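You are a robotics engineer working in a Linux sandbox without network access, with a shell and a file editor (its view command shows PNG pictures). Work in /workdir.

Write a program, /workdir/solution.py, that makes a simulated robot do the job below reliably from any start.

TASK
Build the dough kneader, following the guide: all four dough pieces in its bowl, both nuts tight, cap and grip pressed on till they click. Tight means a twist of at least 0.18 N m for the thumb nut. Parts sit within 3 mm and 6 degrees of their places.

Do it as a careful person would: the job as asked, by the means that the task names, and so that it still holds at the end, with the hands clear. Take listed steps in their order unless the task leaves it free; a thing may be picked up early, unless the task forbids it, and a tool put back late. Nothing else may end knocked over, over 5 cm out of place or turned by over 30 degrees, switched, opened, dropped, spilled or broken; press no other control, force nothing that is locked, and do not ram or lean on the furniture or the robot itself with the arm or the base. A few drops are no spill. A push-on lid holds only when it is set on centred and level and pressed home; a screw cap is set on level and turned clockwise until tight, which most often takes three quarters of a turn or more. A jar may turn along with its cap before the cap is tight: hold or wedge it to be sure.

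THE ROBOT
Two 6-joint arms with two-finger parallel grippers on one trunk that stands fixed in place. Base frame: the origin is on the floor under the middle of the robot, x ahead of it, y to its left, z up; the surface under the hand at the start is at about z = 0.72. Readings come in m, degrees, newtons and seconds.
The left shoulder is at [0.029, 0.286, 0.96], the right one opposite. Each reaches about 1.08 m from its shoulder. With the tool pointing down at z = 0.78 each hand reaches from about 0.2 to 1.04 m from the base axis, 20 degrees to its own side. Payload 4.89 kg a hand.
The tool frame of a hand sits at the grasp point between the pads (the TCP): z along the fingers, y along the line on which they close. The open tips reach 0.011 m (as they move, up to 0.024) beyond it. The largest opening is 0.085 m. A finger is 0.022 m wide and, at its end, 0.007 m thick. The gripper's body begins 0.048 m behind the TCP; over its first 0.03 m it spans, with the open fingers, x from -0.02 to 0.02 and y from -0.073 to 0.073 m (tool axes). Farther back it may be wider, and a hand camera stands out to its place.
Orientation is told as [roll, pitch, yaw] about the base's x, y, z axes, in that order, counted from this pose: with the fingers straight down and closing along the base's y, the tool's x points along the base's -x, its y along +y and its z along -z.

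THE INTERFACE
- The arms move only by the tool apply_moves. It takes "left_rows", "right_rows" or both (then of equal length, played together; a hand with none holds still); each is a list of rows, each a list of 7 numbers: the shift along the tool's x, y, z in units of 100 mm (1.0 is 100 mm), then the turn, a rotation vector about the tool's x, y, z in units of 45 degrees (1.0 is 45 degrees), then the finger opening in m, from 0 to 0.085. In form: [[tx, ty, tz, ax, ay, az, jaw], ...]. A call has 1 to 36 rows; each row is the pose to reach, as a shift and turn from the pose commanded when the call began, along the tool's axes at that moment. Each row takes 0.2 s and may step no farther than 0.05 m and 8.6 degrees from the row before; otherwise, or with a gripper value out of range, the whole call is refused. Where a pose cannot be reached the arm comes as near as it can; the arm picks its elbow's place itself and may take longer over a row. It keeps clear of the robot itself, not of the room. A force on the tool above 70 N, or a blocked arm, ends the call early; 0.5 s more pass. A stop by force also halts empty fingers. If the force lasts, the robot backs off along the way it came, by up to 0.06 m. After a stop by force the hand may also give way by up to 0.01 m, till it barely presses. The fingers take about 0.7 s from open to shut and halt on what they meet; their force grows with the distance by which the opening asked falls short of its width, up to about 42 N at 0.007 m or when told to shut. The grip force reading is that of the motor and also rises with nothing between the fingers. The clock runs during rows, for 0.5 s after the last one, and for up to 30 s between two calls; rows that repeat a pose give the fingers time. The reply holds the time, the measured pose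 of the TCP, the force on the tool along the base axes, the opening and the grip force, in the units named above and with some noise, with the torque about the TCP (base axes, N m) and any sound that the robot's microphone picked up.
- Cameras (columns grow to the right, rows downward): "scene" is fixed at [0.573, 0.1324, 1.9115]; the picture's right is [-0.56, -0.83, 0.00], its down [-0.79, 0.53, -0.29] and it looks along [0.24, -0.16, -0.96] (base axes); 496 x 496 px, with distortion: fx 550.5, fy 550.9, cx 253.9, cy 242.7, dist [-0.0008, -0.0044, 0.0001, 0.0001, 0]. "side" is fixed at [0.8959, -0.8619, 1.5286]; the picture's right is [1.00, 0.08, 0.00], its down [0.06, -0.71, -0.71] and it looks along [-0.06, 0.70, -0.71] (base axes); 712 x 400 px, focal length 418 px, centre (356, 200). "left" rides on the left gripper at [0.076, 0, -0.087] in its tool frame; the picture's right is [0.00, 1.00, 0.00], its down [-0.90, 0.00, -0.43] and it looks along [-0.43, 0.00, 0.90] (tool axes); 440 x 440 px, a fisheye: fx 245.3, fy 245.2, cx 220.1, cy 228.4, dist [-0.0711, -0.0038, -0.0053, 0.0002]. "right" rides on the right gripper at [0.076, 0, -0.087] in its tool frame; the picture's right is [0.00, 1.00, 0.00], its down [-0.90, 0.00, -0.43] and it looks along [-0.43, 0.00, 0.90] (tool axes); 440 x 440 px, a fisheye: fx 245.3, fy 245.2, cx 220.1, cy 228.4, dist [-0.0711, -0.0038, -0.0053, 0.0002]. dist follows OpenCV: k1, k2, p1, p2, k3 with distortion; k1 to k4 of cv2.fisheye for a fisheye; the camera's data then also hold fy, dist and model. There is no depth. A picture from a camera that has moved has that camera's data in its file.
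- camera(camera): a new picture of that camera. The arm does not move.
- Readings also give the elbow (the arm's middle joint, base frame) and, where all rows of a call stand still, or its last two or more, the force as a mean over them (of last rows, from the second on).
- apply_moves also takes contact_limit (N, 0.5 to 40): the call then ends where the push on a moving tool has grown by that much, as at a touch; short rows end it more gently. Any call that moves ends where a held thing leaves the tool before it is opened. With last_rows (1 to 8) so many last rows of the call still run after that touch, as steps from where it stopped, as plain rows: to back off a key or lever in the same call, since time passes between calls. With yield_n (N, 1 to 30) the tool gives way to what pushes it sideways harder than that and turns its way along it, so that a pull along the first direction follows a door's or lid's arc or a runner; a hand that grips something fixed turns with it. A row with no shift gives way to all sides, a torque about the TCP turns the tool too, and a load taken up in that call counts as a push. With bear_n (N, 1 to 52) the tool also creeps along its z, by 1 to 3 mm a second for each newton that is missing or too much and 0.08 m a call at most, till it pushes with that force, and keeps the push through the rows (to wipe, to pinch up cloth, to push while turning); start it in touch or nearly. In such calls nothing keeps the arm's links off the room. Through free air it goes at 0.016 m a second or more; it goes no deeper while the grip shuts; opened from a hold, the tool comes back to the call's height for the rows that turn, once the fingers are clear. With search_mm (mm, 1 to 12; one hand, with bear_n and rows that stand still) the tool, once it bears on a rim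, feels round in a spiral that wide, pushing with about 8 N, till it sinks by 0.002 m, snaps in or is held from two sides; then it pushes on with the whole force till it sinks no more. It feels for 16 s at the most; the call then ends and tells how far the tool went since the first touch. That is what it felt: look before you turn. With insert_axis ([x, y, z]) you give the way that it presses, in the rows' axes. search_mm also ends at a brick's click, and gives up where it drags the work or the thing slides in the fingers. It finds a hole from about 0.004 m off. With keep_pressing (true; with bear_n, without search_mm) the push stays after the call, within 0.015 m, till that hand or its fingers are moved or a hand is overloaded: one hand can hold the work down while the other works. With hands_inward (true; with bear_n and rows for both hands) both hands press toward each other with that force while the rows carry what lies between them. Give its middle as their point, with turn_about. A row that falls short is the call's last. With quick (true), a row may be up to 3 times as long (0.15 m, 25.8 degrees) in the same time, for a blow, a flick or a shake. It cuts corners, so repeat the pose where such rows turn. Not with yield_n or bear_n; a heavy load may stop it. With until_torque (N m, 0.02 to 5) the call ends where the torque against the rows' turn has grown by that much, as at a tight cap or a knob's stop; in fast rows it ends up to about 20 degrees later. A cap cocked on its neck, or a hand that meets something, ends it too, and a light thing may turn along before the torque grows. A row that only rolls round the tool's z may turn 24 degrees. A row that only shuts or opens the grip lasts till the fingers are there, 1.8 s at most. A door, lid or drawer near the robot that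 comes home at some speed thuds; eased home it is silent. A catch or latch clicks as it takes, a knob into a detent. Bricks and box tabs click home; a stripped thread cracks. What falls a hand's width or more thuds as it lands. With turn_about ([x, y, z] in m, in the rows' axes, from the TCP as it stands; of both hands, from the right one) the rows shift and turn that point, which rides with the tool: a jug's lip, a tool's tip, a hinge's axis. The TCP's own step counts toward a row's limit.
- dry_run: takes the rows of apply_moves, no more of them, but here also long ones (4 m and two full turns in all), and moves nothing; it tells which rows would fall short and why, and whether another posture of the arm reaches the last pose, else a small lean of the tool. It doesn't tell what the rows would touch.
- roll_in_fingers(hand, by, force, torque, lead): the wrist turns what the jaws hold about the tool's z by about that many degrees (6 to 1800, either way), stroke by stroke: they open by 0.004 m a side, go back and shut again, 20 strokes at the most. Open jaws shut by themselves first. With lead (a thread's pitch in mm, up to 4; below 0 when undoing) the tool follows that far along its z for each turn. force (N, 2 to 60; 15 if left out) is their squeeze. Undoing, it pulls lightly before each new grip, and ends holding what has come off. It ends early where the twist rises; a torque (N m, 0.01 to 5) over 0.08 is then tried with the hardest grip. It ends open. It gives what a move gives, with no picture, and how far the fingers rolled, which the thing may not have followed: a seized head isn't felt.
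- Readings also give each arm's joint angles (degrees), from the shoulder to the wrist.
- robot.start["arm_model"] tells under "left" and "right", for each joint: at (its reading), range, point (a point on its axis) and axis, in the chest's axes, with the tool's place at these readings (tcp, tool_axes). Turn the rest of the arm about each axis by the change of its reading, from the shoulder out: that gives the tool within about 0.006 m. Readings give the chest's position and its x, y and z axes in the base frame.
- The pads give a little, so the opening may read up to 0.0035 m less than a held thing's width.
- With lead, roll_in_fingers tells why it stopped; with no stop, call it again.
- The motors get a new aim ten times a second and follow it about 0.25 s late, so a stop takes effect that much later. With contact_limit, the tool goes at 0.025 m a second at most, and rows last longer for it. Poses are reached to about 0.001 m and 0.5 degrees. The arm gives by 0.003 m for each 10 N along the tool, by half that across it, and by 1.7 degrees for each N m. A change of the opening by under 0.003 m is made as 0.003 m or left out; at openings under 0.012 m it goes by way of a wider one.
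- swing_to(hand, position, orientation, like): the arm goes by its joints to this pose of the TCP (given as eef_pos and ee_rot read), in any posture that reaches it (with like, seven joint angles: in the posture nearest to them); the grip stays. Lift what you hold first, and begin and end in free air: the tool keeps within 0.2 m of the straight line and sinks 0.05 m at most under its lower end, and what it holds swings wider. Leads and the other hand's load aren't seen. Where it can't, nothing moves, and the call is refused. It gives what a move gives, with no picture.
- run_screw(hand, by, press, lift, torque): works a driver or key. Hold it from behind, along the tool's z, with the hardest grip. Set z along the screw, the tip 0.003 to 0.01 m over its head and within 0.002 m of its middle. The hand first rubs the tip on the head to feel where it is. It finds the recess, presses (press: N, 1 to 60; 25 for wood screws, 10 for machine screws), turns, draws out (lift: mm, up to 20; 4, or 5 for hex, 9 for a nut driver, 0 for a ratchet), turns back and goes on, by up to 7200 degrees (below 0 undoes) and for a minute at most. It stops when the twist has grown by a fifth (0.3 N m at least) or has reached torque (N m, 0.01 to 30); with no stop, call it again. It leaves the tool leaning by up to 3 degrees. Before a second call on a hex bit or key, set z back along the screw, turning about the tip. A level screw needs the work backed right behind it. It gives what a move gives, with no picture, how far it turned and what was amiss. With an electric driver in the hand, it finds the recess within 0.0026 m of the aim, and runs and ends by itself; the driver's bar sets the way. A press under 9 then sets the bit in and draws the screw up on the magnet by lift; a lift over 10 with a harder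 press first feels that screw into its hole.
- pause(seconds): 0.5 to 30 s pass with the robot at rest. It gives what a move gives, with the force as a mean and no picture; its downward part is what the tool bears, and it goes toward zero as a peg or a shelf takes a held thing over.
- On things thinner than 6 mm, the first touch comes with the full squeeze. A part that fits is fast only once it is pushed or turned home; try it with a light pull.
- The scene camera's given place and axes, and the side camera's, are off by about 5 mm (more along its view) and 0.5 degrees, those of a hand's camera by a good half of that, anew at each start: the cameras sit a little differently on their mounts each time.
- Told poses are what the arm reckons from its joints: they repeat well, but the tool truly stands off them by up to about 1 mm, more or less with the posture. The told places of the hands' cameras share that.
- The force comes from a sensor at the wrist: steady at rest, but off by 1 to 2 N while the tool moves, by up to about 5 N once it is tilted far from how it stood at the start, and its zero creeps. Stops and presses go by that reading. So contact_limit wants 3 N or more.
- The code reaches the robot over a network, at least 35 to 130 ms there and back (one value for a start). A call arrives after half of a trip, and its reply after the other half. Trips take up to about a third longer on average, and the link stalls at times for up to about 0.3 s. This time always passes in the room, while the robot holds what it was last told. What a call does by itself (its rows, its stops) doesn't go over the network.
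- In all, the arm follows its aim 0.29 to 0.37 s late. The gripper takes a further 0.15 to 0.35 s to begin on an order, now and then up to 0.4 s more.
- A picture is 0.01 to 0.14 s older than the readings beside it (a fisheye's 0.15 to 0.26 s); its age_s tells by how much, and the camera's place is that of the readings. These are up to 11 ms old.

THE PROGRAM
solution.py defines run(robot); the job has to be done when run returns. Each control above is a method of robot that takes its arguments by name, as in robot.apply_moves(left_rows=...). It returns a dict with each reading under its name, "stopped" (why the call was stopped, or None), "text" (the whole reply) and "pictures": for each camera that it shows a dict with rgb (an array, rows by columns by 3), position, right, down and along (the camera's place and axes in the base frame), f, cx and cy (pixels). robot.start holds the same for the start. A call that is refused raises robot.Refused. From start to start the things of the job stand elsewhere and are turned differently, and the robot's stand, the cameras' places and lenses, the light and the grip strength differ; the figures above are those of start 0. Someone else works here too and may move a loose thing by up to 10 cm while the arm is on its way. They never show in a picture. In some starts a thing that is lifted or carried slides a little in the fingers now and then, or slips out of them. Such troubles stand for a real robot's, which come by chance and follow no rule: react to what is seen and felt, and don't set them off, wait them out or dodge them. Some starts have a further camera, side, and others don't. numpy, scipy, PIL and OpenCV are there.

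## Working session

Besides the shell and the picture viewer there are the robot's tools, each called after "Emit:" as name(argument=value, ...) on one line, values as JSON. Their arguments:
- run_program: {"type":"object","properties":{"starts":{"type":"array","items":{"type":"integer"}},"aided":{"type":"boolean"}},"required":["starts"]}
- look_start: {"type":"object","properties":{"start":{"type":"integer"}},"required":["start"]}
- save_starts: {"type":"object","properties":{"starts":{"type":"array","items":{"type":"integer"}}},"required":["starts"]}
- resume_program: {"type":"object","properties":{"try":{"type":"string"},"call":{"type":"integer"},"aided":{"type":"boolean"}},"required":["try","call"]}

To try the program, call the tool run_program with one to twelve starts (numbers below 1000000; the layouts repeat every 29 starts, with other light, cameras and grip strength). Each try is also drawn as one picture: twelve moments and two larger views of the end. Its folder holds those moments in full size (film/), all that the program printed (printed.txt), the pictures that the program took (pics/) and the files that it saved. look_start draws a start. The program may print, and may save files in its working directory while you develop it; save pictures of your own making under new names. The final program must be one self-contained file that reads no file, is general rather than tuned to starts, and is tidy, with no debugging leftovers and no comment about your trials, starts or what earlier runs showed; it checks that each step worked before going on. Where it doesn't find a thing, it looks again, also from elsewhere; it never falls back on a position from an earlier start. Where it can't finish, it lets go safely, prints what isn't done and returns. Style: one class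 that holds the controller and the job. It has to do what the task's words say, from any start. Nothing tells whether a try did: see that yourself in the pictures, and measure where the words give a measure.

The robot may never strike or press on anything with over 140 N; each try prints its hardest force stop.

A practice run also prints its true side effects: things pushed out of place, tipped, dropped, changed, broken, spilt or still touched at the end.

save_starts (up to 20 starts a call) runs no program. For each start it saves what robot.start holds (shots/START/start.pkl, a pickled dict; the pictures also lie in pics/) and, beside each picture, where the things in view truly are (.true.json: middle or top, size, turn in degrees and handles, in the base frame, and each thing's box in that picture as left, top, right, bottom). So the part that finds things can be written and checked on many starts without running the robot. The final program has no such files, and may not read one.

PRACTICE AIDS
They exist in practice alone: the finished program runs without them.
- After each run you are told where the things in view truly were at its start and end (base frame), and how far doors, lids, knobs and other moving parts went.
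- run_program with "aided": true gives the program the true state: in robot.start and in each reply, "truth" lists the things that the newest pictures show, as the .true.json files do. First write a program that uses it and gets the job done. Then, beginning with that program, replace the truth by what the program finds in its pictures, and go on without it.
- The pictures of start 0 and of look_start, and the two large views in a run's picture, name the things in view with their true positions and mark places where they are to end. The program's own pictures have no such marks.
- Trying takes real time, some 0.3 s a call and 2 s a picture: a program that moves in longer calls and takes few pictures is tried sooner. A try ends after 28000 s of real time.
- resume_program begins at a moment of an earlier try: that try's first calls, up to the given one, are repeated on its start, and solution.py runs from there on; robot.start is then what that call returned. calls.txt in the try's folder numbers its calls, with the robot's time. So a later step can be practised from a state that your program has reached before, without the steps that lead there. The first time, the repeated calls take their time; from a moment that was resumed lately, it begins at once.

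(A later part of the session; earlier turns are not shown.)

```bash
cd /workdir && sed -n 1,450p src/e_ctl.py
```

```text
# ---------------------------------------------------------------- the controller and the job

WIDE_OPEN = 0.085
GUIDE_ORDER = ("bowl", "paddle", "dough", "bar", "nut", "bush", "crank", "cap", "grip")
SEARCH_ORDER = ("base", "bowl", "bar", "paddle", *["dough"] * 4, "crank", "nut", "nut", "bush", "cap", "grip")
WORK_AREA = (-0.36, -0.58), (0.27, 0.58)
TABLE_AREA = (-0.39, -0.68), (0.32, 0.68)
NUT_TORQUE, THREAD_PITCH = 0.26, 1.25
NUT_OPENING = PINCHES["nut"][0].width + FINGER_PLAY
MOST_FALL = 5 * MM
MOST_SLIDE = 5 * MM
# The turn about its x that lays a part on its side, and turns about its x and y from which it falls upright.
LYING = {"paddle": 96, "bar": 90, "crank": 90, "nut": 90, "bush": 90, "cap": 90, "grip": 86}
LEANING = {"paddle": [(6, 0), (-6, 0)], "bar": [(50, 0), (-50, 0)], "crank": [(45, 0), (-45, 0), (0, 60), (0, -60), (0, -76)]}


def seating(parent, height, entry, slack, slant):
    return SimpleNamespace(parent=parent, height=height * MM, entry=entry * MM, slack=slack * MM, slant=slant)


# The part that centres each part; in mm, its seat's height over the base's foot, from how much higher it is
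# led in and how much higher it may rest before it is made fast; and how far off its axis the tool may point.
SEATINGS = {
    "bowl": seating("base", 20, 8, 3, 30), "paddle": seating("bowl", 24, 16, 3, 30),
    "bar": seating("base", 114, 46, 3, 15), "nut": seating("base", 126, 12, 9.5, 0),
    "bush": seating("bar", 115, 45, 3, 15), "crank": seating("bush", 136.6, 24, 3, 15),
    "cap": seating("bush", 152.5, 8, 4, 15), "grip": seating("crank", 151, 21, 7, 15),
}
FASTENED = ("nut", "cap", "grip")
LENGTHWISE = ("paddle", "bar", "crank")
FIRM = ("bowl", "paddle", "bar", "bush", "crank")


class Setback(Exception):
    """A step went wrong in a way that calls for a new look and another try."""


class KneaderBuilder:
    def __init__(self, robot):
        self.robot = robot
        self.readings = dict(robot.start)
        self.opening = {hand: WIDE_OPEN for hand in HANDS}
        self.mounts = {hand: make_mount() for hand in HANDS}
        self.parked = set()
        self.active = HANDS[0]
        self.board = None
        self.first_views = []
        self.ground = WARY_GROUND
        self.things = [make_thing(kind, np.eye(4), lost=True) for kind in SEARCH_ORDER]
        self.held = None
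        self.in_hand = np.eye(4)
        self.pinch_width = 0.0
        self.clicked = False

    # ------------------------------------------------------------ readings and plain moves

    def call(self, control, **arguments):
        try:
            reply = getattr(self.robot, control)(**arguments)
        except self.robot.Refused as refusal:
            raise Setback(f"{control} was refused: {refusal}") from refusal
        self.readings.update(reply)
        sounds = " ".join(line for line in reply["text"].splitlines() if line.startswith("heard"))
        self.clicked |= "snap" in sounds or "click" in sounds
        if "pop" in sounds:
            self.part("cap").fast = self.part("cap").done = False
        return reply

    def tool(self, hand):
        axes = Rotation.from_euler("xyz", self.readings[hand + "_ee_rot"], degrees=True).as_matrix()
        return frame(self.readings[hand + "_eef_pos"], axes) @ TOOL_DOWN

    def joints(self, hand):
        return np.delete(self.readings[hand + "_joint angles"], 2)

    def width(self, hand):
        return self.readings[hand + "_gripper_width"]

    def finger_forces(self, hand, count):
        """The latest reading of the grip's force, which is noisy, and further ones as they are needed."""
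        yield self.readings[hand + "_finger_force"]
        for _ in range(count - 1):
            yield self.call("pause", seconds=0.5)[hand + "_finger_force"]

    def follow(self, hand, poses, **options):
        """Takes the tool through these poses. Returns why it was stopped, if it was."""
        for first in range(0, len(poses), 36):
            steps = inverse(self.tool(hand)) @ np.array(poses[first:first + 36])
            rows = [[*(step[:3, 3] / 0.1), *(rotation_vector(step) / 45), self.opening[hand]] for step in steps]
            stopped = self.call("apply_moves", **{hand + "_rows": np.round(rows, 5).tolist()}, **options)["stopped"]
            if self.held:
                self.feel_hold(hand)
            if stopped:
                return stopped
        return None

    def line(self, hand, goal, step=0.02, **options):
        start = self.tool(hand)
        way, swing = goal[:3, 3] - start[:3, 3], rotation_vector(inverse(start) @ goal)
        count = int(max(np.linalg.norm(way) / step, np.linalg.norm(swing) / 5)) + 1
        poses = [frame(k / count * way) @ start @ turn(swing, k / count) for k in range(1, count + 1)]
        return self.follow(hand, poses + [goal], **options)

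    def ease(self, hand, goal, step=5 * MM, limit=5):
        """A slow move that is to meet nothing."""
        if self.line(hand, goal, step, contact_limit=limit):
            raise Setback("something is in the hand's way")

    def stand(self, hand, rows, **options):
        return self.follow(hand, [self.tool(hand)] * rows, **options)

    def set_fingers(self, hand, opening):
        self.opening[hand] = float(opening)
        self.stand(hand, 4)

    def holding(self, hand):
        if self.held.kind == "dough":
            return any(force > 0.25 for force in self.finger_forces(hand, 6))
        return abs(self.width(hand) - self.pinch_width) < 3.2 * MM

    def feel_hold(self, hand):
        """A part that has tumbled between the fingers counts as held, so that it is put down in a safe place."""
        if self.held.kind != "dough" and self.width(hand) > 2 * MM and abs(self.width(hand) - self.pinch_width) > 2 * MM:
            self.pinch_width = self.width(hand)
            raise Setback("the part has tumbled in the fingers")
        if not self.holding(hand):
            self.held.pose, self.held.lost, self.held = self.tool(hand) @ self.in_hand, True, None
            raise Setback("the part slipped out of the fingers")

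    def picture(self, hand):
        picture = self.call("camera", camera=hand)["pictures"][hand]
        return make_view(picture, self.tool(hand), self.width(hand), self.mounts[hand])

    # ------------------------------------------------------------ travel

    def parts(self, kind):
        return [thing for thing in self.things if thing.kind == kind]

    def part(self, kind):
        return self.parts(kind)[0]

    def others(self, *left_out):
        """The things whose places are known."""
        left_out = (self.held, *left_out, *(self.assembly() if self.part("base").lost else ()))
        return [thing for thing in self.things if not thing.lost and not any(thing is other for other in left_out)]

    def assembly(self):
        """The parts that have been put on the base."""
        return [thing for thing in self.things if thing.placed]

    def relief(self, *left_out):
        """What stands about. As long as a tall part's place is not known, it may stand anywhere."""
        found = {thing.kind for thing in self.things if not thing.lost}
        ground = self.ground if {"base", "bowl", "paddle"} <= found else np.maximum(self.ground, 0.15)
        return make_relief(self.board, ground, self.others(*left_out))

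    def bulk(self, hand):
        """Points of the gripper and of what it holds, in the tool's frame."""
        if self.held:
            return np.concatenate([hand_points(self.width(hand)), carry(self.in_hand, self.held.shape.cloud[::3])])
        return hand_points(self.width(hand), self.opening[hand])

    def cross(self, hand, goal):
        poses = route(hand, self.joints(hand), arm_joints(hand, goal), self.bulk(hand), self.relief())
        if poses is None:
            raise Setback("there is no free way for the arm")
        self.go_along(hand, poses)

    def go_along(self, hand, poses):
        for first in range(0, len(poses), 20):
            stopped = self.follow(hand, poses[first:first + 20] + poses[-1:] * 2 * (first + 20 >= len(poses)))
            if stopped:
                raise Setback(stopped)

    def park(self, hand):
        if hand not in self.parked:
            self.opening[hand] = WIDE_OPEN
            self.cross(hand, shift(0.45, -0.52 * arm_side(hand)[0], 1.05) @ TOOL_DOWN)
            self.parked.add(hand)

    def travel(self, hand, goal):
        """Takes the tool over whatever stands in the way to the goal, or to the nearest free air above it."""
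        self.park(OTHER[hand])
        self.parked.discard(hand)
        self.active = hand
        self.cross(hand, goal)

    # ------------------------------------------------------------ looking

    def close_views(self, hand, thing, count=3, slants=(15, 30, 45)):
        """Pictures of a thing from near by, and from as different sides as the arm can reach."""
        self.opening[hand] = WIDE_OPEN
        target, relief, rest = centre(thing), self.relief(), self.relief(thing)
        choices = []
        for farther in (0, 0.04, 0.08, 0.14):
            distance = 0.15 + 1.1 * thing.shape.radius + farther
            for choice in viewpoints(hand, target, distance, self.bulk(hand), relief, slants):
                ray = target - np.arange(thing.shape.radius, distance, 0.004)[:, None] * choice.sight
                choice.flaw = 200 * farther + 100 * (headroom(rest, rest.near, ray) < 0)
                choice.flaw += 0.04 * np.abs(choice.joints - self.joints(hand)).max()
                choices.append(choice)
            if sum(choice.flaw < 100 for choice in choices) > 40:
                break
        if not choices:
            raise Setback("there is no place to look from")
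        chosen = [min(choices, key=lambda choice: choice.flaw + abs(angle_between(choice.sight, -Z) - 40) / 3)]
        while len(chosen) < count:
            chosen.append(max(choices, key=lambda choice: min(
                55, *(angle_between(choice.sight, other.sight) for other in chosen)) - choice.flaw))
        chosen.sort(key=lambda choice: choice.joints[5])
        if abs(chosen[-1].joints[5] - self.joints(hand)[5]) < abs(chosen[0].joints[5] - self.joints(hand)[5]):
            chosen.reverse()
        views = []
        for choice in chosen:
            self.travel(hand, choice.tool)
            views.append(self.picture(hand))
        return views

    def high_views(self, stops):
        """Pictures from above of places on the board's map, given as (x, y, the side to look from)."""
        views, relief = [], self.relief()
        for hand in (OTHER[self.active], self.active):
            for x, y, side in stops:
                target, azimuth = carry(self.board.pose, np.array([x, y, 0])), heading(self.board.pose[:3, 0]) + side
                if nearer_hand(target) == hand:
                    self.opening[hand] = WIDE_OPEN
                    choices = viewpoints(hand, target, 0.31, self.bulk(hand), relief, (15, 25, 35, 45))
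                    if choices:
                        best = max(choices, key=lambda c: np.cos(np.radians(c.azimuth - azimuth)) - 1.5 * c.sight[2])
                        self.travel(hand, best.tool)
                        views.append(self.picture(hand))
        return views

    def survey(self, twist=0):
        """Pictures of the whole work area, each place from two sides."""
        stops = []
        for column, y in enumerate(np.linspace(0.42, -0.42, 5)):
            way = 1 if column % 2 else -1
            stops += [(x, y, side * way + twist) for x, side in ((0.08, 45), (0.08, -45), (-0.18, -90), (-0.18, 120))[::way]]
        return self.high_views(stops)

    def find_parts(self):
        """Finds the board, calibrates the hands' cameras on it, and finds the parts."""
        self.board = find_board([
            make_view(picture, self.tool(name), self.width(name)) if name in HANDS else make_view(picture)
            for name, picture in self.readings["pictures"].items()])
        views = self.first_views = self.survey()
        level = np.eye(6)[:, [0, 1, 5]]
        fit(self.board, views, (12, 8, 5), freedom=level)
        for mount in self.mounts.values():
            own = [view for view in views if view.mount is mount]
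            if own:
                calibrate(make_thing("board", self.board.pose), own, (8, 5, 3, 2, 1.5, 1))
        fit(self.board, views, (3, 2, 1), freedom=level)
        self.take_stock(views)
        return True

    def take_stock(self, views):
        """Searches the pictures for all parts that lie loose."""
        mosaic = make_mosaic(self.board, views, *WORK_AREA)
        for thing in self.things:
            thing.lost |= not (thing.placed or thing.done)
        for kind in dict.fromkeys(SEARCH_ORDER):
            missing = [thing for thing in self.parts(kind) if thing.lost]
            finds = search(mosaic, kind, self.others(), len(missing) + 6) if missing else []
            for thing, find in zip(missing, finds):
                self.note_pose(thing, find.pose)
                thing.match, thing.lost = find.match, False

    def note_pose(self, thing, pose):
        """The base takes its parts along. It looks the same when turned half round."""
        if thing.kind == "base":
            pose = pose @ turn(Z, 180 * (pose[:3, 0] @ thing.pose[:3, 0] < 0))
            for part in self.assembly():
                part.pose = pose @ inverse(thing.pose) @ part.pose
        thing.pose = pose

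    def follow_assembly(self, hand, views, doubtful=None):
        """Measures the base and its parts anew, as this hand sees them: first as one body, then one by one."""
        base = self.part("base")
        firm = [thing for thing in self.assembly() if thing.kind in FIRM and thing is not doubtful]
        seen = fit(double(base), views, (5, 3, 2), self.others(base, *firm), give=(0.003, 0.005), riders=map(double, firm))
        if seen.match < LEAST_MATCH:
            base.lost = True
            raise Setback("the base is not where it was")
        self.note_pose(base, seen.pose)
        base.hand = hand
        for thing in (base, *firm):
            give = (0.001, 0.003 if thing is base else 0.03)
            seen = fit(double(thing), views, (2, 1.5, 1), self.others(thing), give=give)
            if seen.match > LEAST_MATCH:
                thing.pose = seen.pose

    def inspect(self, hand, thing):
        """Measures a thing from near by. Tells whether it is there; where the fingers missed it, that takes more."""
        if thing.placed and thing.kind == "dough":
            return self.count_dough(hand, thing)
        views = self.close_views(hand, thing)
        if thing.placed:
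            self.follow_assembly(hand, views, thing)
        guesses, others = [thing.pose, *(() if thing.placed else poses_near(thing))], self.others(thing)
        seen = best_fit([make_thing(thing.kind, pose) for pose in guesses], views, others)
        twins = [centre(other) for other in others if other.kind == thing.kind]
        if seen.match < thing.least_match + 0.07 * count_near(seen, thing.missed) or count_near(seen, twins):
            return False
        if seen.match > 0.45 and thing.kind != "dough" and not thing.placed:
            calibrate(seen, views, (1.5, 1), others)
        self.note_pose(thing, settled(seen, thing.placed))
        thing.match, thing.hand = seen.match, hand
        return True

    def count_dough(self, hand, newest):
        """Looks into the bowl, and tells whether this piece is there besides those put in before."""
        bowl = self.part("bowl")
        views = self.close_views(hand, bowl, slants=(5, 15))
        self.follow_assembly(hand, views)
        pieces = [piece for piece in self.parts("dough") if piece.done] + [newest]
        self.follow_paddle(views, pieces)
        guesses = [make_thing("dough", bowl.pose @ turn(Z, yaw) @ shift(0.039, 0, 0.004)) for yaw in range(0, 360, 20)]
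        finds = [fit(guess, views, (7, 4, 3), self.others(*pieces), np.eye(6)[:, :3]) for guess in guesses]
        finds = [find for find in finds if find.match > (0.4 if newest.placed else 0.5)]
        finds = distinct(sorted(finds, key=lambda find: -find.score), 0.034)
        if len(finds) < len(pieces):
            return False
        for piece, find in zip(pieces, finds):
            piece.pose, piece.hand, piece.placed, piece.lost = find.pose, hand, True, False
        return True

    def follow_paddle(self, views, pieces):
        """Measures how far the dough has turned the paddle."""
        paddle = self.part("paddle")
        guesses = [make_thing("paddle", paddle.pose @ turn(Z, yaw)) for yaw in range(-40, 41, 8)]
        finds = [fit(guess, views, (4, 2, 1), self.others(paddle, *pieces), np.eye(6)[:, [5]]) for guess in guesses]
        paddle.pose = max(finds, key=lambda find: find.score).pose

    def locate(self, thing):
        """Measures a thing where it should be, else looks round that place and then everywhere, also for fainter outlines."""
        hand = thing.hand if thing.placed and thing.hand and thing.kind not in FASTENED else nearer_hand(centre(thing))
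        if not thing.lost and self.inspect(hand, thing):
            return
        was_placed, thing.lost, thing.placed, thing.fast = thing.placed, True, False, False
        if was_placed and self.find_on_seat(thing):
            return
        x, y = np.clip(carry(inverse(self.board.pose), centre(thing))[:2], (-0.25, -0.47), (0.12, 0.47))
        around = [(x + 0.05 * np.cos(np.radians(a)), y + 0.05 * np.sin(np.radians(a)), a) for a in (-135, -45, 45, 135)]
        in_vain = list(thing.missed)
        for twist in (None, 0, 30, -50):
            if twist is None:
                views, area = self.high_views(around), ((x - 0.19, y - 0.19), (x + 0.19, y + 0.19))
            else:
                views, area = self.survey(twist), TABLE_AREA
            mosaic, earlier = (make_mosaic(self.board, pictures, *area) for pictures in (views, self.first_views))
            finds = search(mosaic, thing.kind, self.others(), 12, earlier)
            for find in sorted(finds, key=lambda find: -find.rating * 0.3 ** count_near(find, in_vain))[:3]:
                self.note_pose(thing, find.pose)
                thing.lost = False
                if self.inspect(nearer_hand(centre(thing)), thing):
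                    return
                thing.lost = True
                in_vain.append(centre(find))
            if self.find_on_seat(thing):
                return
            thing.least_match = max(thing.least_match - 0.03, 0.25)
        raise LookupError(f"the {thing.kind} is not to be found")

    def find_on_seat(self, thing):
        """Tells whether a part that was on its way to its place has dropped into it."""
        base = self.part("base")
        if base.lost or not thing.tried or thing is not self.next_part():
            return False
        hand = nearer_hand(centre(base))
        if thing.kind == "dough":
            return self.count_dough(hand, thing)
        for seated in distinct([make_thing(thing.kind, seat) for seat in self.seats(thing)], 0.01):
            thing.pose, thing.lost, thing.placed = seated.pose @ shift(0, 0, SEATINGS[thing.kind].slack / 2), False, True
            if self.inspect(hand, thing):
                return True
            thing.lost, thing.placed = True, False
        return False

    def glance(self, view, thing, riders=(), covers=()):
        """Makes sure by a single picture that the thing, with its riders, is still in its place.

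        Such an alarm is not raised twice running, since the thing has then just been measured anew.
        """
        seen = fit(double(thing), [view], (4, 2), (*covers, *self.others(thing, *riders)), np.eye(6)[:, [0, 1, 5]],
                   riders=map(double, riders))
        moved = seen.match < 0.78 * thing.least_match or np.linalg.norm(centre(seen) - centre(thing)) > 4.5 * MM
        thing.alarmed = moved and not thing.alarmed
        if thing.alarmed:
            thing.hand = None
            raise Setback(f"the {thing.kind} seems to have moved")

    def check_hold(self, hand, at_base=False):
        """Sees whether the part has slid or swung between the pads, and whether the base has stayed where it was."""
        views, tool = [self.picture(hand)], self.tool(hand)
        if self.held.kind != "dough":
            slid = find_slid(make_thing(self.held.kind, tool @ self.in_hand), tool, views)
            if slid:
                self.in_hand = inverse(tool) @ slid.pose
        if at_base:
            firm = [thing for thing in self.assembly() if thing.kind in FIRM]
            self.glance(views[0], self.part("base"), firm, [make_thing(self.held.kind, tool @ self.in_hand)])

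    # ------------------------------------------------------------ where the parts belong

    def seats(self, part):
        """The poses in which the part sits in its place."""
        base, rule = self.part("base").pose, SEATINGS[part.kind]
        parent = inverse(base) @ self.part(rule.parent).pose
        spots, yaws = [parent[:3, 3]], YAWS
        if part.kind == "nut":
            taken = [carry(inverse(base), centre(nut))[0] for nut in self.others(part) if nut.kind == "nut" and nut.placed]
            spots = [x * MM * X for x in (-POST_X, POST_X) if not any(x * other > 0 for other in taken)]
        elif part.kind == "grip":
            spots = [carry(parent, np.array([CRANK_PIN_X, 0, 30]) * MM)]
        elif part.kind in ("paddle", "bar"):
            yaws = (0, 180)
        elif part.kind == "crank":
            square = self.off_line((part if part.placed else self.part("paddle")).pose)
            yaws = (square, square + 180)
        return np.array([base @ shift(x, y, rule.height) @ turn(Z, yaw) for x, y, _ in spots for yaw in yaws])

    def off_line(self, pose):
        """By how much a pose is turned against the line of the base's posts."""
        return (heading((inverse(self.part("base").pose) @ pose)[:3, 0]) + 90) % 180 - 90

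    def misfit(self, part):
        """By how much the part lies beside its seat and above it, and leans against it."""
        errors = [inverse(seat) @ part.pose for seat in self.seats(part)]
        error = min(errors, key=lambda e: np.linalg.norm(e[:3, 3]))
        return np.hypot(*error[:2, 3]), error[2, 3], lean(error)

    def in_place(self, part):
        """Whether the part is seen on its seat. One that was felt or heard to take is allowed more for the seeing."""
        if part.kind == "dough":
            x, y, z = carry(inverse(self.part("bowl").pose), centre(part))
            return part.placed and np.hypot(x, y) < 0.065 and 0 < z < 0.07
        if part.kind in LENGTHWISE and abs(self.off_line(part.pose)) > 4.5:
            return False
        beside, above, askew = np.array(self.misfit(part)) / (2 if part.fast else 1)
        rule = SEATINGS[part.kind]
        return beside < 2.6 * MM and abs(above) < rule.slack and askew < (5 if part.kind in ("paddle", "bar") else 10)

    def plan_fitting(self, hand, part, relief):
        """A grasp that brings the part straight to its place, or None."""
        if part.kind == "dough":
            return self.plan_dough(hand, part, relief)
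```

```bash
cd /workdir && sed -n 451,880p src/e_ctl.py
```

```text
        seats, rule = self.seats(part), SEATINGS[part.kind]
        pins = (seats @ [CRANK_PIN_X * MM, 0, 0, 1])[:, :3]
        costs = -100 * reach_to(OTHER[nearer_hand(centre(self.part("base")))], pins) if part.kind == "crank" else 0
        return choose_transfer(hand, part, relief, seats, costs, rule.slant, rise=rule.entry + 0.012)

    def plan_dough(self, hand, dough, relief):
        """A grasp of the dough, and the lowest pose to let it go in over a free quarter of the bowl."""
        transfer = choose_transfer(hand, dough, relief, dough.pose[None], most_gap=np.inf)
        if not transfer:
            return None
        paddle = aligned(self.part("paddle").pose, Z)
        there = [centre(other) for other in self.others(dough) if other.kind == "dough" and other.placed]
        quarters = [paddle @ turn(Z, yaw) @ shift(0.04, 0, 0.017) for yaw in (45, 135, 225, 315)]
        quarters.sort(key=lambda quarter: -min([1] + [np.linalg.norm(quarter[:3, 3] - other) for other in there]))
        leans = [turn(Z, way) @ turn(Y, tilt) @ turn(Z, yaw) for tilt in (0, 10, 20, 30)
                 for way in ((-60, -30, 0, 30, 60) if tilt else (0,)) for yaw in YAWS]
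        pinched = frame(-carry(inverse(transfer.grasp), dough.shape.centre))
        tools = np.array([quarter @ swing @ TOOL_DOWN @ pinched for quarter in quarters[:4 - len(there)] for swing in leans])
        room = working_room(transfer.width)
        lifts = np.array([LEAST_GAP - headroom(relief, relief.near, carry(tool, room)) for tool in tools]).clip(0)
        tools[:, 2, 3] += lifts
        costs = awkwardness(hand, tools, 0.08) + np.where(lifts > 0.045, np.inf, lifts / (4 * MM))
        if np.isinf(costs.min()):
            return None
        transfer.goal = tools[costs.argmin()] @ inverse(transfer.grasp)
        return transfer

    def plan_staging(self, hand, part, relief):
        """A grasp that brings the part to a free spot near the hand that is to fit it, or None.

        It is stood upright if that can be, else laid so that it can be stood up next, else left as it lies.
        """
        taker = nearer_hand(centre(self.part("base")))
        spots = free_spots(relief, part, hand, taker)
        if not spots:
            return None

        def bring(mover, thing, rests, suits=None):
            goals = np.concatenate([laid_out(spots, rest) for rest in rests])
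            costs = np.repeat([lean(rest) / 8 + rank for rest in rests for rank in range(len(spots))], len(YAWS))
            return choose_transfer(mover, thing, relief, goals, costs, most_gap=MOST_FALL, suits=suits)

        def stand_up(mover, thing):
            leans = LEANING.get(part.kind, []) if lean(thing.pose) > 45 else []
            return bring(mover, thing, [resting(part.kind, *turns, 0) for turns in [(0, 0), *leans]])

        transfer = stand_up(hand, part)
        if not transfer and part.kind in LYING:
            rest = resting(part.kind, LYING[part.kind], 0, 0)
            lying = laid_out(spots, rest)
            can_stand_up = functools.cache(lambda index: stand_up(taker, make_thing(part.kind, lying[index])))
            spins = (0, 45, 90, 135) if part.kind in ROUND else (0, 180)
            transfer = bring(hand, part, [lowered(make_thing(part.kind, rest @ turn(Z, spin))) for spin in spins],
                             lambda index: can_stand_up(index % len(lying)))
        return transfer or bring(hand, part, [lowered(part)])

    # ------------------------------------------------------------ handling

    def approach(self, hand, thing, goal):
        """Goes to a pose close to a thing, with a last look to see that it still lies there."""
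        self.travel(hand, goal)
        self.glance(self.picture(hand), thing)
        self.ease(hand, goal)

    def pick(self, hand, part, transfer):
        grasp, goal, self.pinch_width = transfer.grasp, part.pose @ transfer.grasp, transfer.width
        self.opening[hand] = transfer.width + FINGER_PLAY
        before = goal @ shift(0, 0, -standoff(part.kind, grasp, transfer.width))
        part.tried.append(goal)
        self.approach(hand, part, before)
        self.ease(hand, goal @ shift(0, 0, -2 * MM), 4 * MM)
        self.line(hand, goal, MM, contact_limit=3)
        if part.kind == "dough":
            self.squeeze_softly(hand)
        else:
            self.set_fingers(hand, 0)
        self.in_hand = inverse(self.tool(hand)) @ part.pose
        self.in_hand[1, 3] = inverse(grasp)[1, 3]
        self.held, part.placed, part.fast = part, False, False
        if not self.holding(hand):
            self.held = None
            part.missed.append(centre(part))
            self.set_fingers(hand, transfer.width + FINGER_PLAY)
            self.line(hand, before, 0.01)
            raise Setback(f"the fingers missed the {part.kind}")
        self.pinch_width = self.width(hand)
        self.ease(hand, shift(0, 0, 0.015) @ self.tool(hand), limit=20)

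    def squeeze_softly(self, hand):
        """Closes the fingers just into the dough, each time in one go: in small steps they would overshoot."""
        wide = self.opening[hand]
        for opening in np.arange(38.2, 31, -0.9):
            if self.opening[hand] != wide:
                self.set_fingers(hand, wide)
            self.set_fingers(hand, opening * MM)
            if np.mean(list(self.finger_forces(hand, 4))) > 0.65:
                break

    def tool_for(self, pose):
        return pose @ inverse(self.in_hand)

    def let_go(self, hand, placed):
        part, self.held = self.held, None
        part.pose, part.placed, part.hand = self.tool(hand) @ self.in_hand, placed, hand
        self.set_fingers(hand, self.pinch_width + FINGER_PLAY)
        back = min(standoff(part.kind, inverse(self.in_hand), self.pinch_width), 0.035)
        self.line(hand, self.tool(hand) @ shift(0, 0, -back), 0.007)

    def set_down(self, hand, goal, placed=False):
        self.travel(hand, self.tool_for(shift(0, 0, 0.02) @ goal))
        self.check_hold(hand, at_base=placed)
        self.ease(hand, self.tool_for(shift(0, 0, 0.02) @ goal))
        if not self.line(hand, self.tool_for(shift(0, 0, 4 * MM) @ goal), 3 * MM, contact_limit=4):
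            self.line(hand, self.tool_for(goal), MM, contact_limit=3)
        self.let_go(hand, placed)

    def bear_down(self, hand, force, **options):
        axis = self.tool(hand)[:3, :3].T @ -self.part("base").pose[:3, 2]
        self.stand(hand, 12, bear_n=force, insert_axis=np.round(axis, 4).tolist(), **options)

    def insert(self, hand, seat):
        """Lowers the held part onto its seat, and feels for the way in where it stops short."""
        part, rule = self.held, SEATINGS[self.held.kind]

        def over(height):
            return self.tool_for(seat @ shift(0, 0, height))

        def height():
            return (inverse(seat) @ self.tool(hand) @ self.in_hand)[2, 3]

        self.travel(hand, over(rule.entry + 0.015))
        self.check_hold(hand, at_base=True)
        self.ease(hand, over(rule.entry + 0.015))
        self.clicked = False
        if not self.line(hand, over(rule.entry + 0.004), 3 * MM, contact_limit=4):
            self.line(hand, over(-3 * MM), 1.5 * MM, contact_limit=4)
        if height() > rule.slack and part.kind != "nut":
            self.check_hold(hand)
        for allowance in (0, MOST_SLIDE, MOST_SLIDE):
            if height() > rule.slack + allowance:
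                self.bear_down(hand, 8, search_mm=4)
        if height() > rule.slack + MOST_SLIDE:
            self.line(hand, over(rule.entry + 0.015), 4 * MM, contact_limit=15)
            raise Setback(f"the {part.kind} does not go onto its seat")
        if part.kind == "nut":
            self.held, part.placed, part.hand = None, True, hand
            self.tighten(hand, part, seat)
            return
        if part.kind == "cap" and not self.clicked:
            self.bear_down(hand, 26)
        self.relieve(hand)
        if part.kind == "crank":
            self.align_crank(hand)
        self.let_go(hand, placed=True)
        part.fast = self.clicked

    def align_crank(self, hand):
        """Turns the held crank to lie along the bar, and at first beyond that, since the paddle lags by its play."""
        crank, paddle = self.tool(hand) @ self.in_hand, self.part("paddle")
        back = -self.off_line(crank)
        if abs(back) > 1:
            for angle in (back + 4 * np.sign(back), back):
                self.line(hand, self.tool_for(crank @ turn(Z, angle)), MM, contact_limit=8)
            paddle.pose = paddle.pose @ turn(Z, -self.off_line(paddle.pose))

    def relieve(self, hand):
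        """Takes the push off whatever the tool bears on."""
        push = self.readings[hand + "_ft_force"][2]
        if push > 4:
            self.line(hand, shift(0, 0, (push - 2) * 0.55 * MM) @ self.tool(hand), 2 * MM)

    def tighten(self, hand, nut, seat):
        """Turns the nut between the fingers till it takes the torque."""
        for _ in range(5):
            stopped = self.call("roll_in_fingers", hand=hand, by=720, lead=THREAD_PITCH, torque=NUT_TORQUE)["stopped"]
            nut.fast = "torque" in (stopped or "")
            nut.pose = self.tool(hand) @ self.in_hand
            if stopped or (inverse(seat) @ nut.pose)[2, 3] < -1.5 * MM:
                break
        self.set_fingers(hand, NUT_OPENING)
        self.line(hand, self.tool(hand) @ shift(0, 0, -0.025), 0.007)

    def poses_over(self, hand, part, height):
        """Upright tool poses whose fingertips are at this height on the part's axis, the handiest first."""
        seat, opening = frame(part.pose[:3, 3], self.part("base").pose[:3, :3]), self.opening[hand]
        tools = np.array([seat @ turn(Z, yaw) @ shift(0, 0, height + fingertip(opening)) @ TOOL_DOWN for yaw in YAWS])
        relief, points = self.relief(part), hand_points(opening)
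        lifts = np.array([lift_needed(hand, tool, points, relief) for tool in tools])
        costs = awkwardness(hand, tools, 0.02) + lifts / MM
        if np.isinf(costs.min()):
            raise Setback(f"the {part.kind} is out of reach")
        return tools[np.argsort(costs)[:np.isfinite(costs).sum()]]

    def come_down(self, hand, goal):
        self.travel(hand, goal @ shift(0, 0, -0.02))
        self.ease(hand, goal @ shift(0, 0, -0.02))
        self.ease(hand, goal, 3 * MM)

    def behind_crank(self):
        return unit(flat(-self.part("crank").pose[:3, 0]))

    def plan_steadying(self, hand, tools):
        """One of these poses for this hand, and a way for the other to hold the cap down meanwhile, if there is one."""
        helper, cap, relief = OTHER[hand], self.part("cap"), self.relief()
        self.park(helper)
        presses = press_aslant(helper, carry(cap.pose, top_of(cap) * Z) + 3 * MM * self.behind_crank(), relief)
        for tool in tools:
            ends = arm_joints(hand, np.array([tool @ shift(0, 0, -0.02), tool @ shift(0, 0, 0.01)]))
            arm = np.concatenate([arm_hull(hand, joints, hand_points(0)) for joints in ends])
            way = reach_past(helper, self.joints(helper), presses, arm, relief)
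            if way:
                return tool, way
        return tools[0], None

    @contextlib.contextmanager
    def steadying(self, hand, way):
        """Holds the cap down with this hand's shut fingers, since a push on the crank's end would pry it off.

        That push also leans the shaft over as far as its play allows, so it is drawn upright afterwards.
        """
        self.opening[hand] = 0.0
        self.parked.discard(hand)
        self.go_along(hand, way.poses)
        try:
            self.ease(hand, way.before)
            self.ease(hand, way.over)
            self.line(hand, shift(0, 0, -6 * MM) @ way.touch, 1.5 * MM, contact_limit=4)
            self.bear_down(hand, 45, keep_pressing=True)
            yield
            self.line(hand, frame(2 * MM * self.behind_crank()) @ self.tool(hand), 0.5 * MM)
        finally:
            self.relieve(hand)
            self.line(hand, way.over, 3 * MM)
            self.line(hand, way.before, 0.01)
            self.go_along(hand, way.poses[::-1])
            self.parked.add(hand)

    def press_home(self, hand, part):
        """Presses on the part with the shut fingers till it clicks, or has borne more than such a fit ever takes."""
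        self.opening[hand] = 0.0
        tools = self.poses_over(hand, part, top_of(part) + 3 * MM)
        goal, way = self.plan_steadying(hand, tools) if part.kind == "grip" else (tools[0], None)
        self.come_down(hand, goal)
        with self.steadying(OTHER[hand], way) if way else contextlib.nullcontext():
            self.clicked = False
            self.line(hand, goal @ shift(0, 0, 8 * MM), MM, contact_limit=4)
            for force in (16, 21, 26, 31, 37, 44, 52):
                if not self.clicked:
                    self.bear_down(hand, force)
            part.fast = self.clicked or self.readings[hand + "_ft_force"][2] > 46
            self.relieve(hand)
            self.line(hand, goal @ shift(0, 0, -0.015), 4 * MM)
            part.fast |= self.clicked

    def fasten(self, hand, part):
        """Makes a part fast that rests on its seat. A nut that has jammed on its way down is backed off first."""
        if part.kind == "nut":
            self.opening[hand] = NUT_OPENING
            goal = self.poses_over(hand, part, 5 * MM)[0]
            self.come_down(hand, goal)
            self.in_hand = inverse(goal) @ part.pose
            if part.fast:
                self.call("roll_in_fingers", hand=hand, by=-720, lead=-THREAD_PITCH)
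            self.tighten(hand, part, self.seats(part)[0])
        else:
            self.press_home(hand, part)

    def recover(self):
        """After a setback, puts what the hand still holds back where it was taken from."""
        if self.held:
            self.set_down(self.active, self.held.pose)

    # ------------------------------------------------------------ the steps of the guide

    def plan_pull(self, hand, base, near, far):
        """The shift of the base's far post that brings its stud into reach and sweeps aside the least."""
        pulls = []
        for way in (turn(Z, yaw)[:3, 0] for yaw in range(0, 360, 10)):
            for length in np.arange(0.01, 0.12, 0.005):
                if stud_within_reach(hand, far + length * way, 0.022):
                    swing = heading(far + length * way - near) - heading(far - near)
                    swept = [make_thing("base", frame(far + share * length * way) @ turn(Z, share * angle) @ frame(-far) @ base.pose)
                             for share in (0.4, 0.8, 1.1) for angle in (0, (swing + 180) % 360 - 180)]
                    taken = widened(make_relief(self.board, FLOOR, swept).exact - FLOOR, 0.012) > 0
                    in_way = [thing for thing in self.others(base) if taken[footprint(self.board, thing)].any()]
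                    cost = length + 2 * sum(thing.shape.radius for thing in in_way)
                    pulls.append(SimpleNamespace(post=far, way=length * way, swept=swept, in_way=in_way, cost=cost))
                    break
        if not pulls:
            raise Setback("the base is out of reach")
        return min(pulls, key=lambda pull: pull.cost)

    def pull_base(self, hand, base, pull):
        """Pinches a post near its foot, takes the weight off it and draws the base along by it."""
        opening = self.opening[hand] = 0.046
        room, relief, rest = working_room(opening - FINGER_PLAY), self.relief(), self.relief(base)
        tools = np.array([frame(pull.post + 0.05 * Z) @ turn(Z, way) @ turn(Y, 45) @ turn(Z, yaw) @ TOOL_DOWN @ shift(0, 0, -7 * MM)
                          for way in YAWS for yaw in (0, 180)])
        lifts = np.array([max(lift_needed(hand, tool, room, relief), lift_needed(hand, frame(pull.way) @ tool, room, rest))
                          for tool in tools])
        costs = awkwardness(hand, tools) + np.where(lifts > 0.04, np.inf, lifts / (5 * MM))
        if np.isinf(costs.min()):
            raise Setback("there is no way to take hold of the base")
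        tool = shift(0, 0, lifts[costs.argmin()]) @ tools[costs.argmin()]
        self.approach(hand, base, tool @ shift(0, 0, -0.05))
        self.ease(hand, tool, 4 * MM)
        self.set_fingers(hand, 0)
        if abs(self.width(hand) - 2 * POST_RADIUS * MM) < 3.2 * MM:
            self.line(hand, frame(3 * MM * Z) @ tool, MM, contact_limit=20)
            self.line(hand, frame(3 * MM * Z + pull.way) @ tool, 3 * MM, contact_limit=25)
            self.line(hand, shift(0, 0, tool[2, 3] - self.tool(hand)[2, 3]) @ self.tool(hand), MM)
        self.set_fingers(hand, opening)
        self.line(hand, self.tool(hand) @ shift(0, 0, -0.05), 0.007)
        base.pose, base.lost = frame(pull.way / 2) @ base.pose, True

    def set_up_base(self):
        """Works toward a base whose studs an upright hand can reach. Tells whether it can."""
        base = self.part("base")
        self.locate(base)
        hand = base.hand
        near, far = sorted(carry(base.pose, np.outer((-POST_X, POST_X), MM * X)), key=lambda post: reach_to(hand, post))
        base.done = bool(self.assembly()) or stud_within_reach(hand, far, 0.012)
        if base.done:
            return True
        self.find_lost()
        pull = self.plan_pull(hand, base, near, far)
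        for part in pull.in_way:
            self.locate(part)
            relief, crowded = self.relief(part), make_relief(self.board, self.ground, self.others(part) + pull.swept)
            goals = laid_out(free_spots(crowded, part, part.hand, hand), lowered(part))
            transfer = choose_transfer(part.hand, part, relief, goals, most_gap=MOST_FALL)
            if not transfer:
                raise Setback(f"the {part.kind} lies in the way of the base")
            self.pick(part.hand, part, transfer)
            self.set_down(part.hand, transfer.goal)
        self.pull_base(hand, base, pull)
        return False

    def find_lost(self):
        for thing in self.things:
            if thing.lost:
                self.locate(thing)

    def next_part(self):
        return next((part for kind in GUIDE_ORDER for part in self.parts(kind) if not part.done), None)

    def advance(self, part):
        """Looks at the part and brings it one step nearer to its place. Tells whether it is done."""
        base, self.ground = self.part("base"), WARY_GROUND
        if (base.lost or not base.done) and not self.set_up_base():
            return False
        self.locate(part)
        hand = part.hand
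        if self.in_place(part):
            part.placed = True
            part.done = part.kind not in FASTENED or part.fast
            if part.kind == "nut" and self.misfit(part)[1] > 2.5 * MM:
                part.done = False
            if not part.done:
                self.fasten(hand, part)
                return False
            return True
        self.find_lost()
        for self.ground in (WARY_GROUND, BARE_GROUND, TIGHT_GROUND):
            fitting = self.plan_fitting(hand, part, self.relief(part))
            if fitting and base.hand != hand:
                self.follow_assembly(hand, self.close_views(hand, base))
                fitting = self.plan_fitting(hand, part, self.relief(part))
            transfer = fitting or self.plan_staging(hand, part, self.relief(part))
            if transfer:
                break
        else:
            raise Setback(f"there is no way to take hold of the {part.kind}")
        self.pick(hand, part, transfer)
        if fitting and part.kind != "dough":
            self.insert(hand, transfer.goal)
        else:
            self.set_down(hand, transfer.goal, placed=bool(fitting))
        return False

    def persist(self, step, *arguments):
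        """Repeats a step till it tells that it is done. Where setbacks pile up, all loose parts are sought anew."""
        troubles, stale = ["it does not come to an end"], False
        for _ in range(14):
            try:
                self.recover()
                if stale and self.board:
                    stale = False
                    self.take_stock(self.survey())
                if step(*arguments):
                    return
            except Setback as setback:
                troubles.append(setback)
                stale = len(troubles) % 3 == 0
        raise Setback(troubles[-1])

    def withdraw(self):
        """Puts down what the hand still holds, and takes both hands clear."""
        with contextlib.suppress(Setback):
            self.recover()
        if self.held:
            hand, self.held = self.active, None
            self.line(hand, shift(0, 0, -0.3) @ self.tool(hand), 5 * MM, contact_limit=4)
            self.set_fingers(hand, self.pinch_width + FINGER_PLAY)
        for hand in (self.active, OTHER[self.active]):
            with contextlib.suppress(Setback):
                self.park(hand)

    def run(self):
        try:
            self.persist(self.find_parts)
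            self.persist(self.set_up_base)
            while part := self.next_part():
                self.persist(self.advance, part)
            print("The kneader is built.")
        except Exception as trouble:
            left = [part.kind for kind in ("base", *GUIDE_ORDER) for part in self.parts(kind) if not part.done]
            print(f"Not done: {', '.join(left)} ({trouble}).")
        finally:
            self.withdraw()


def run(robot):
    KneaderBuilder(robot).run()
```

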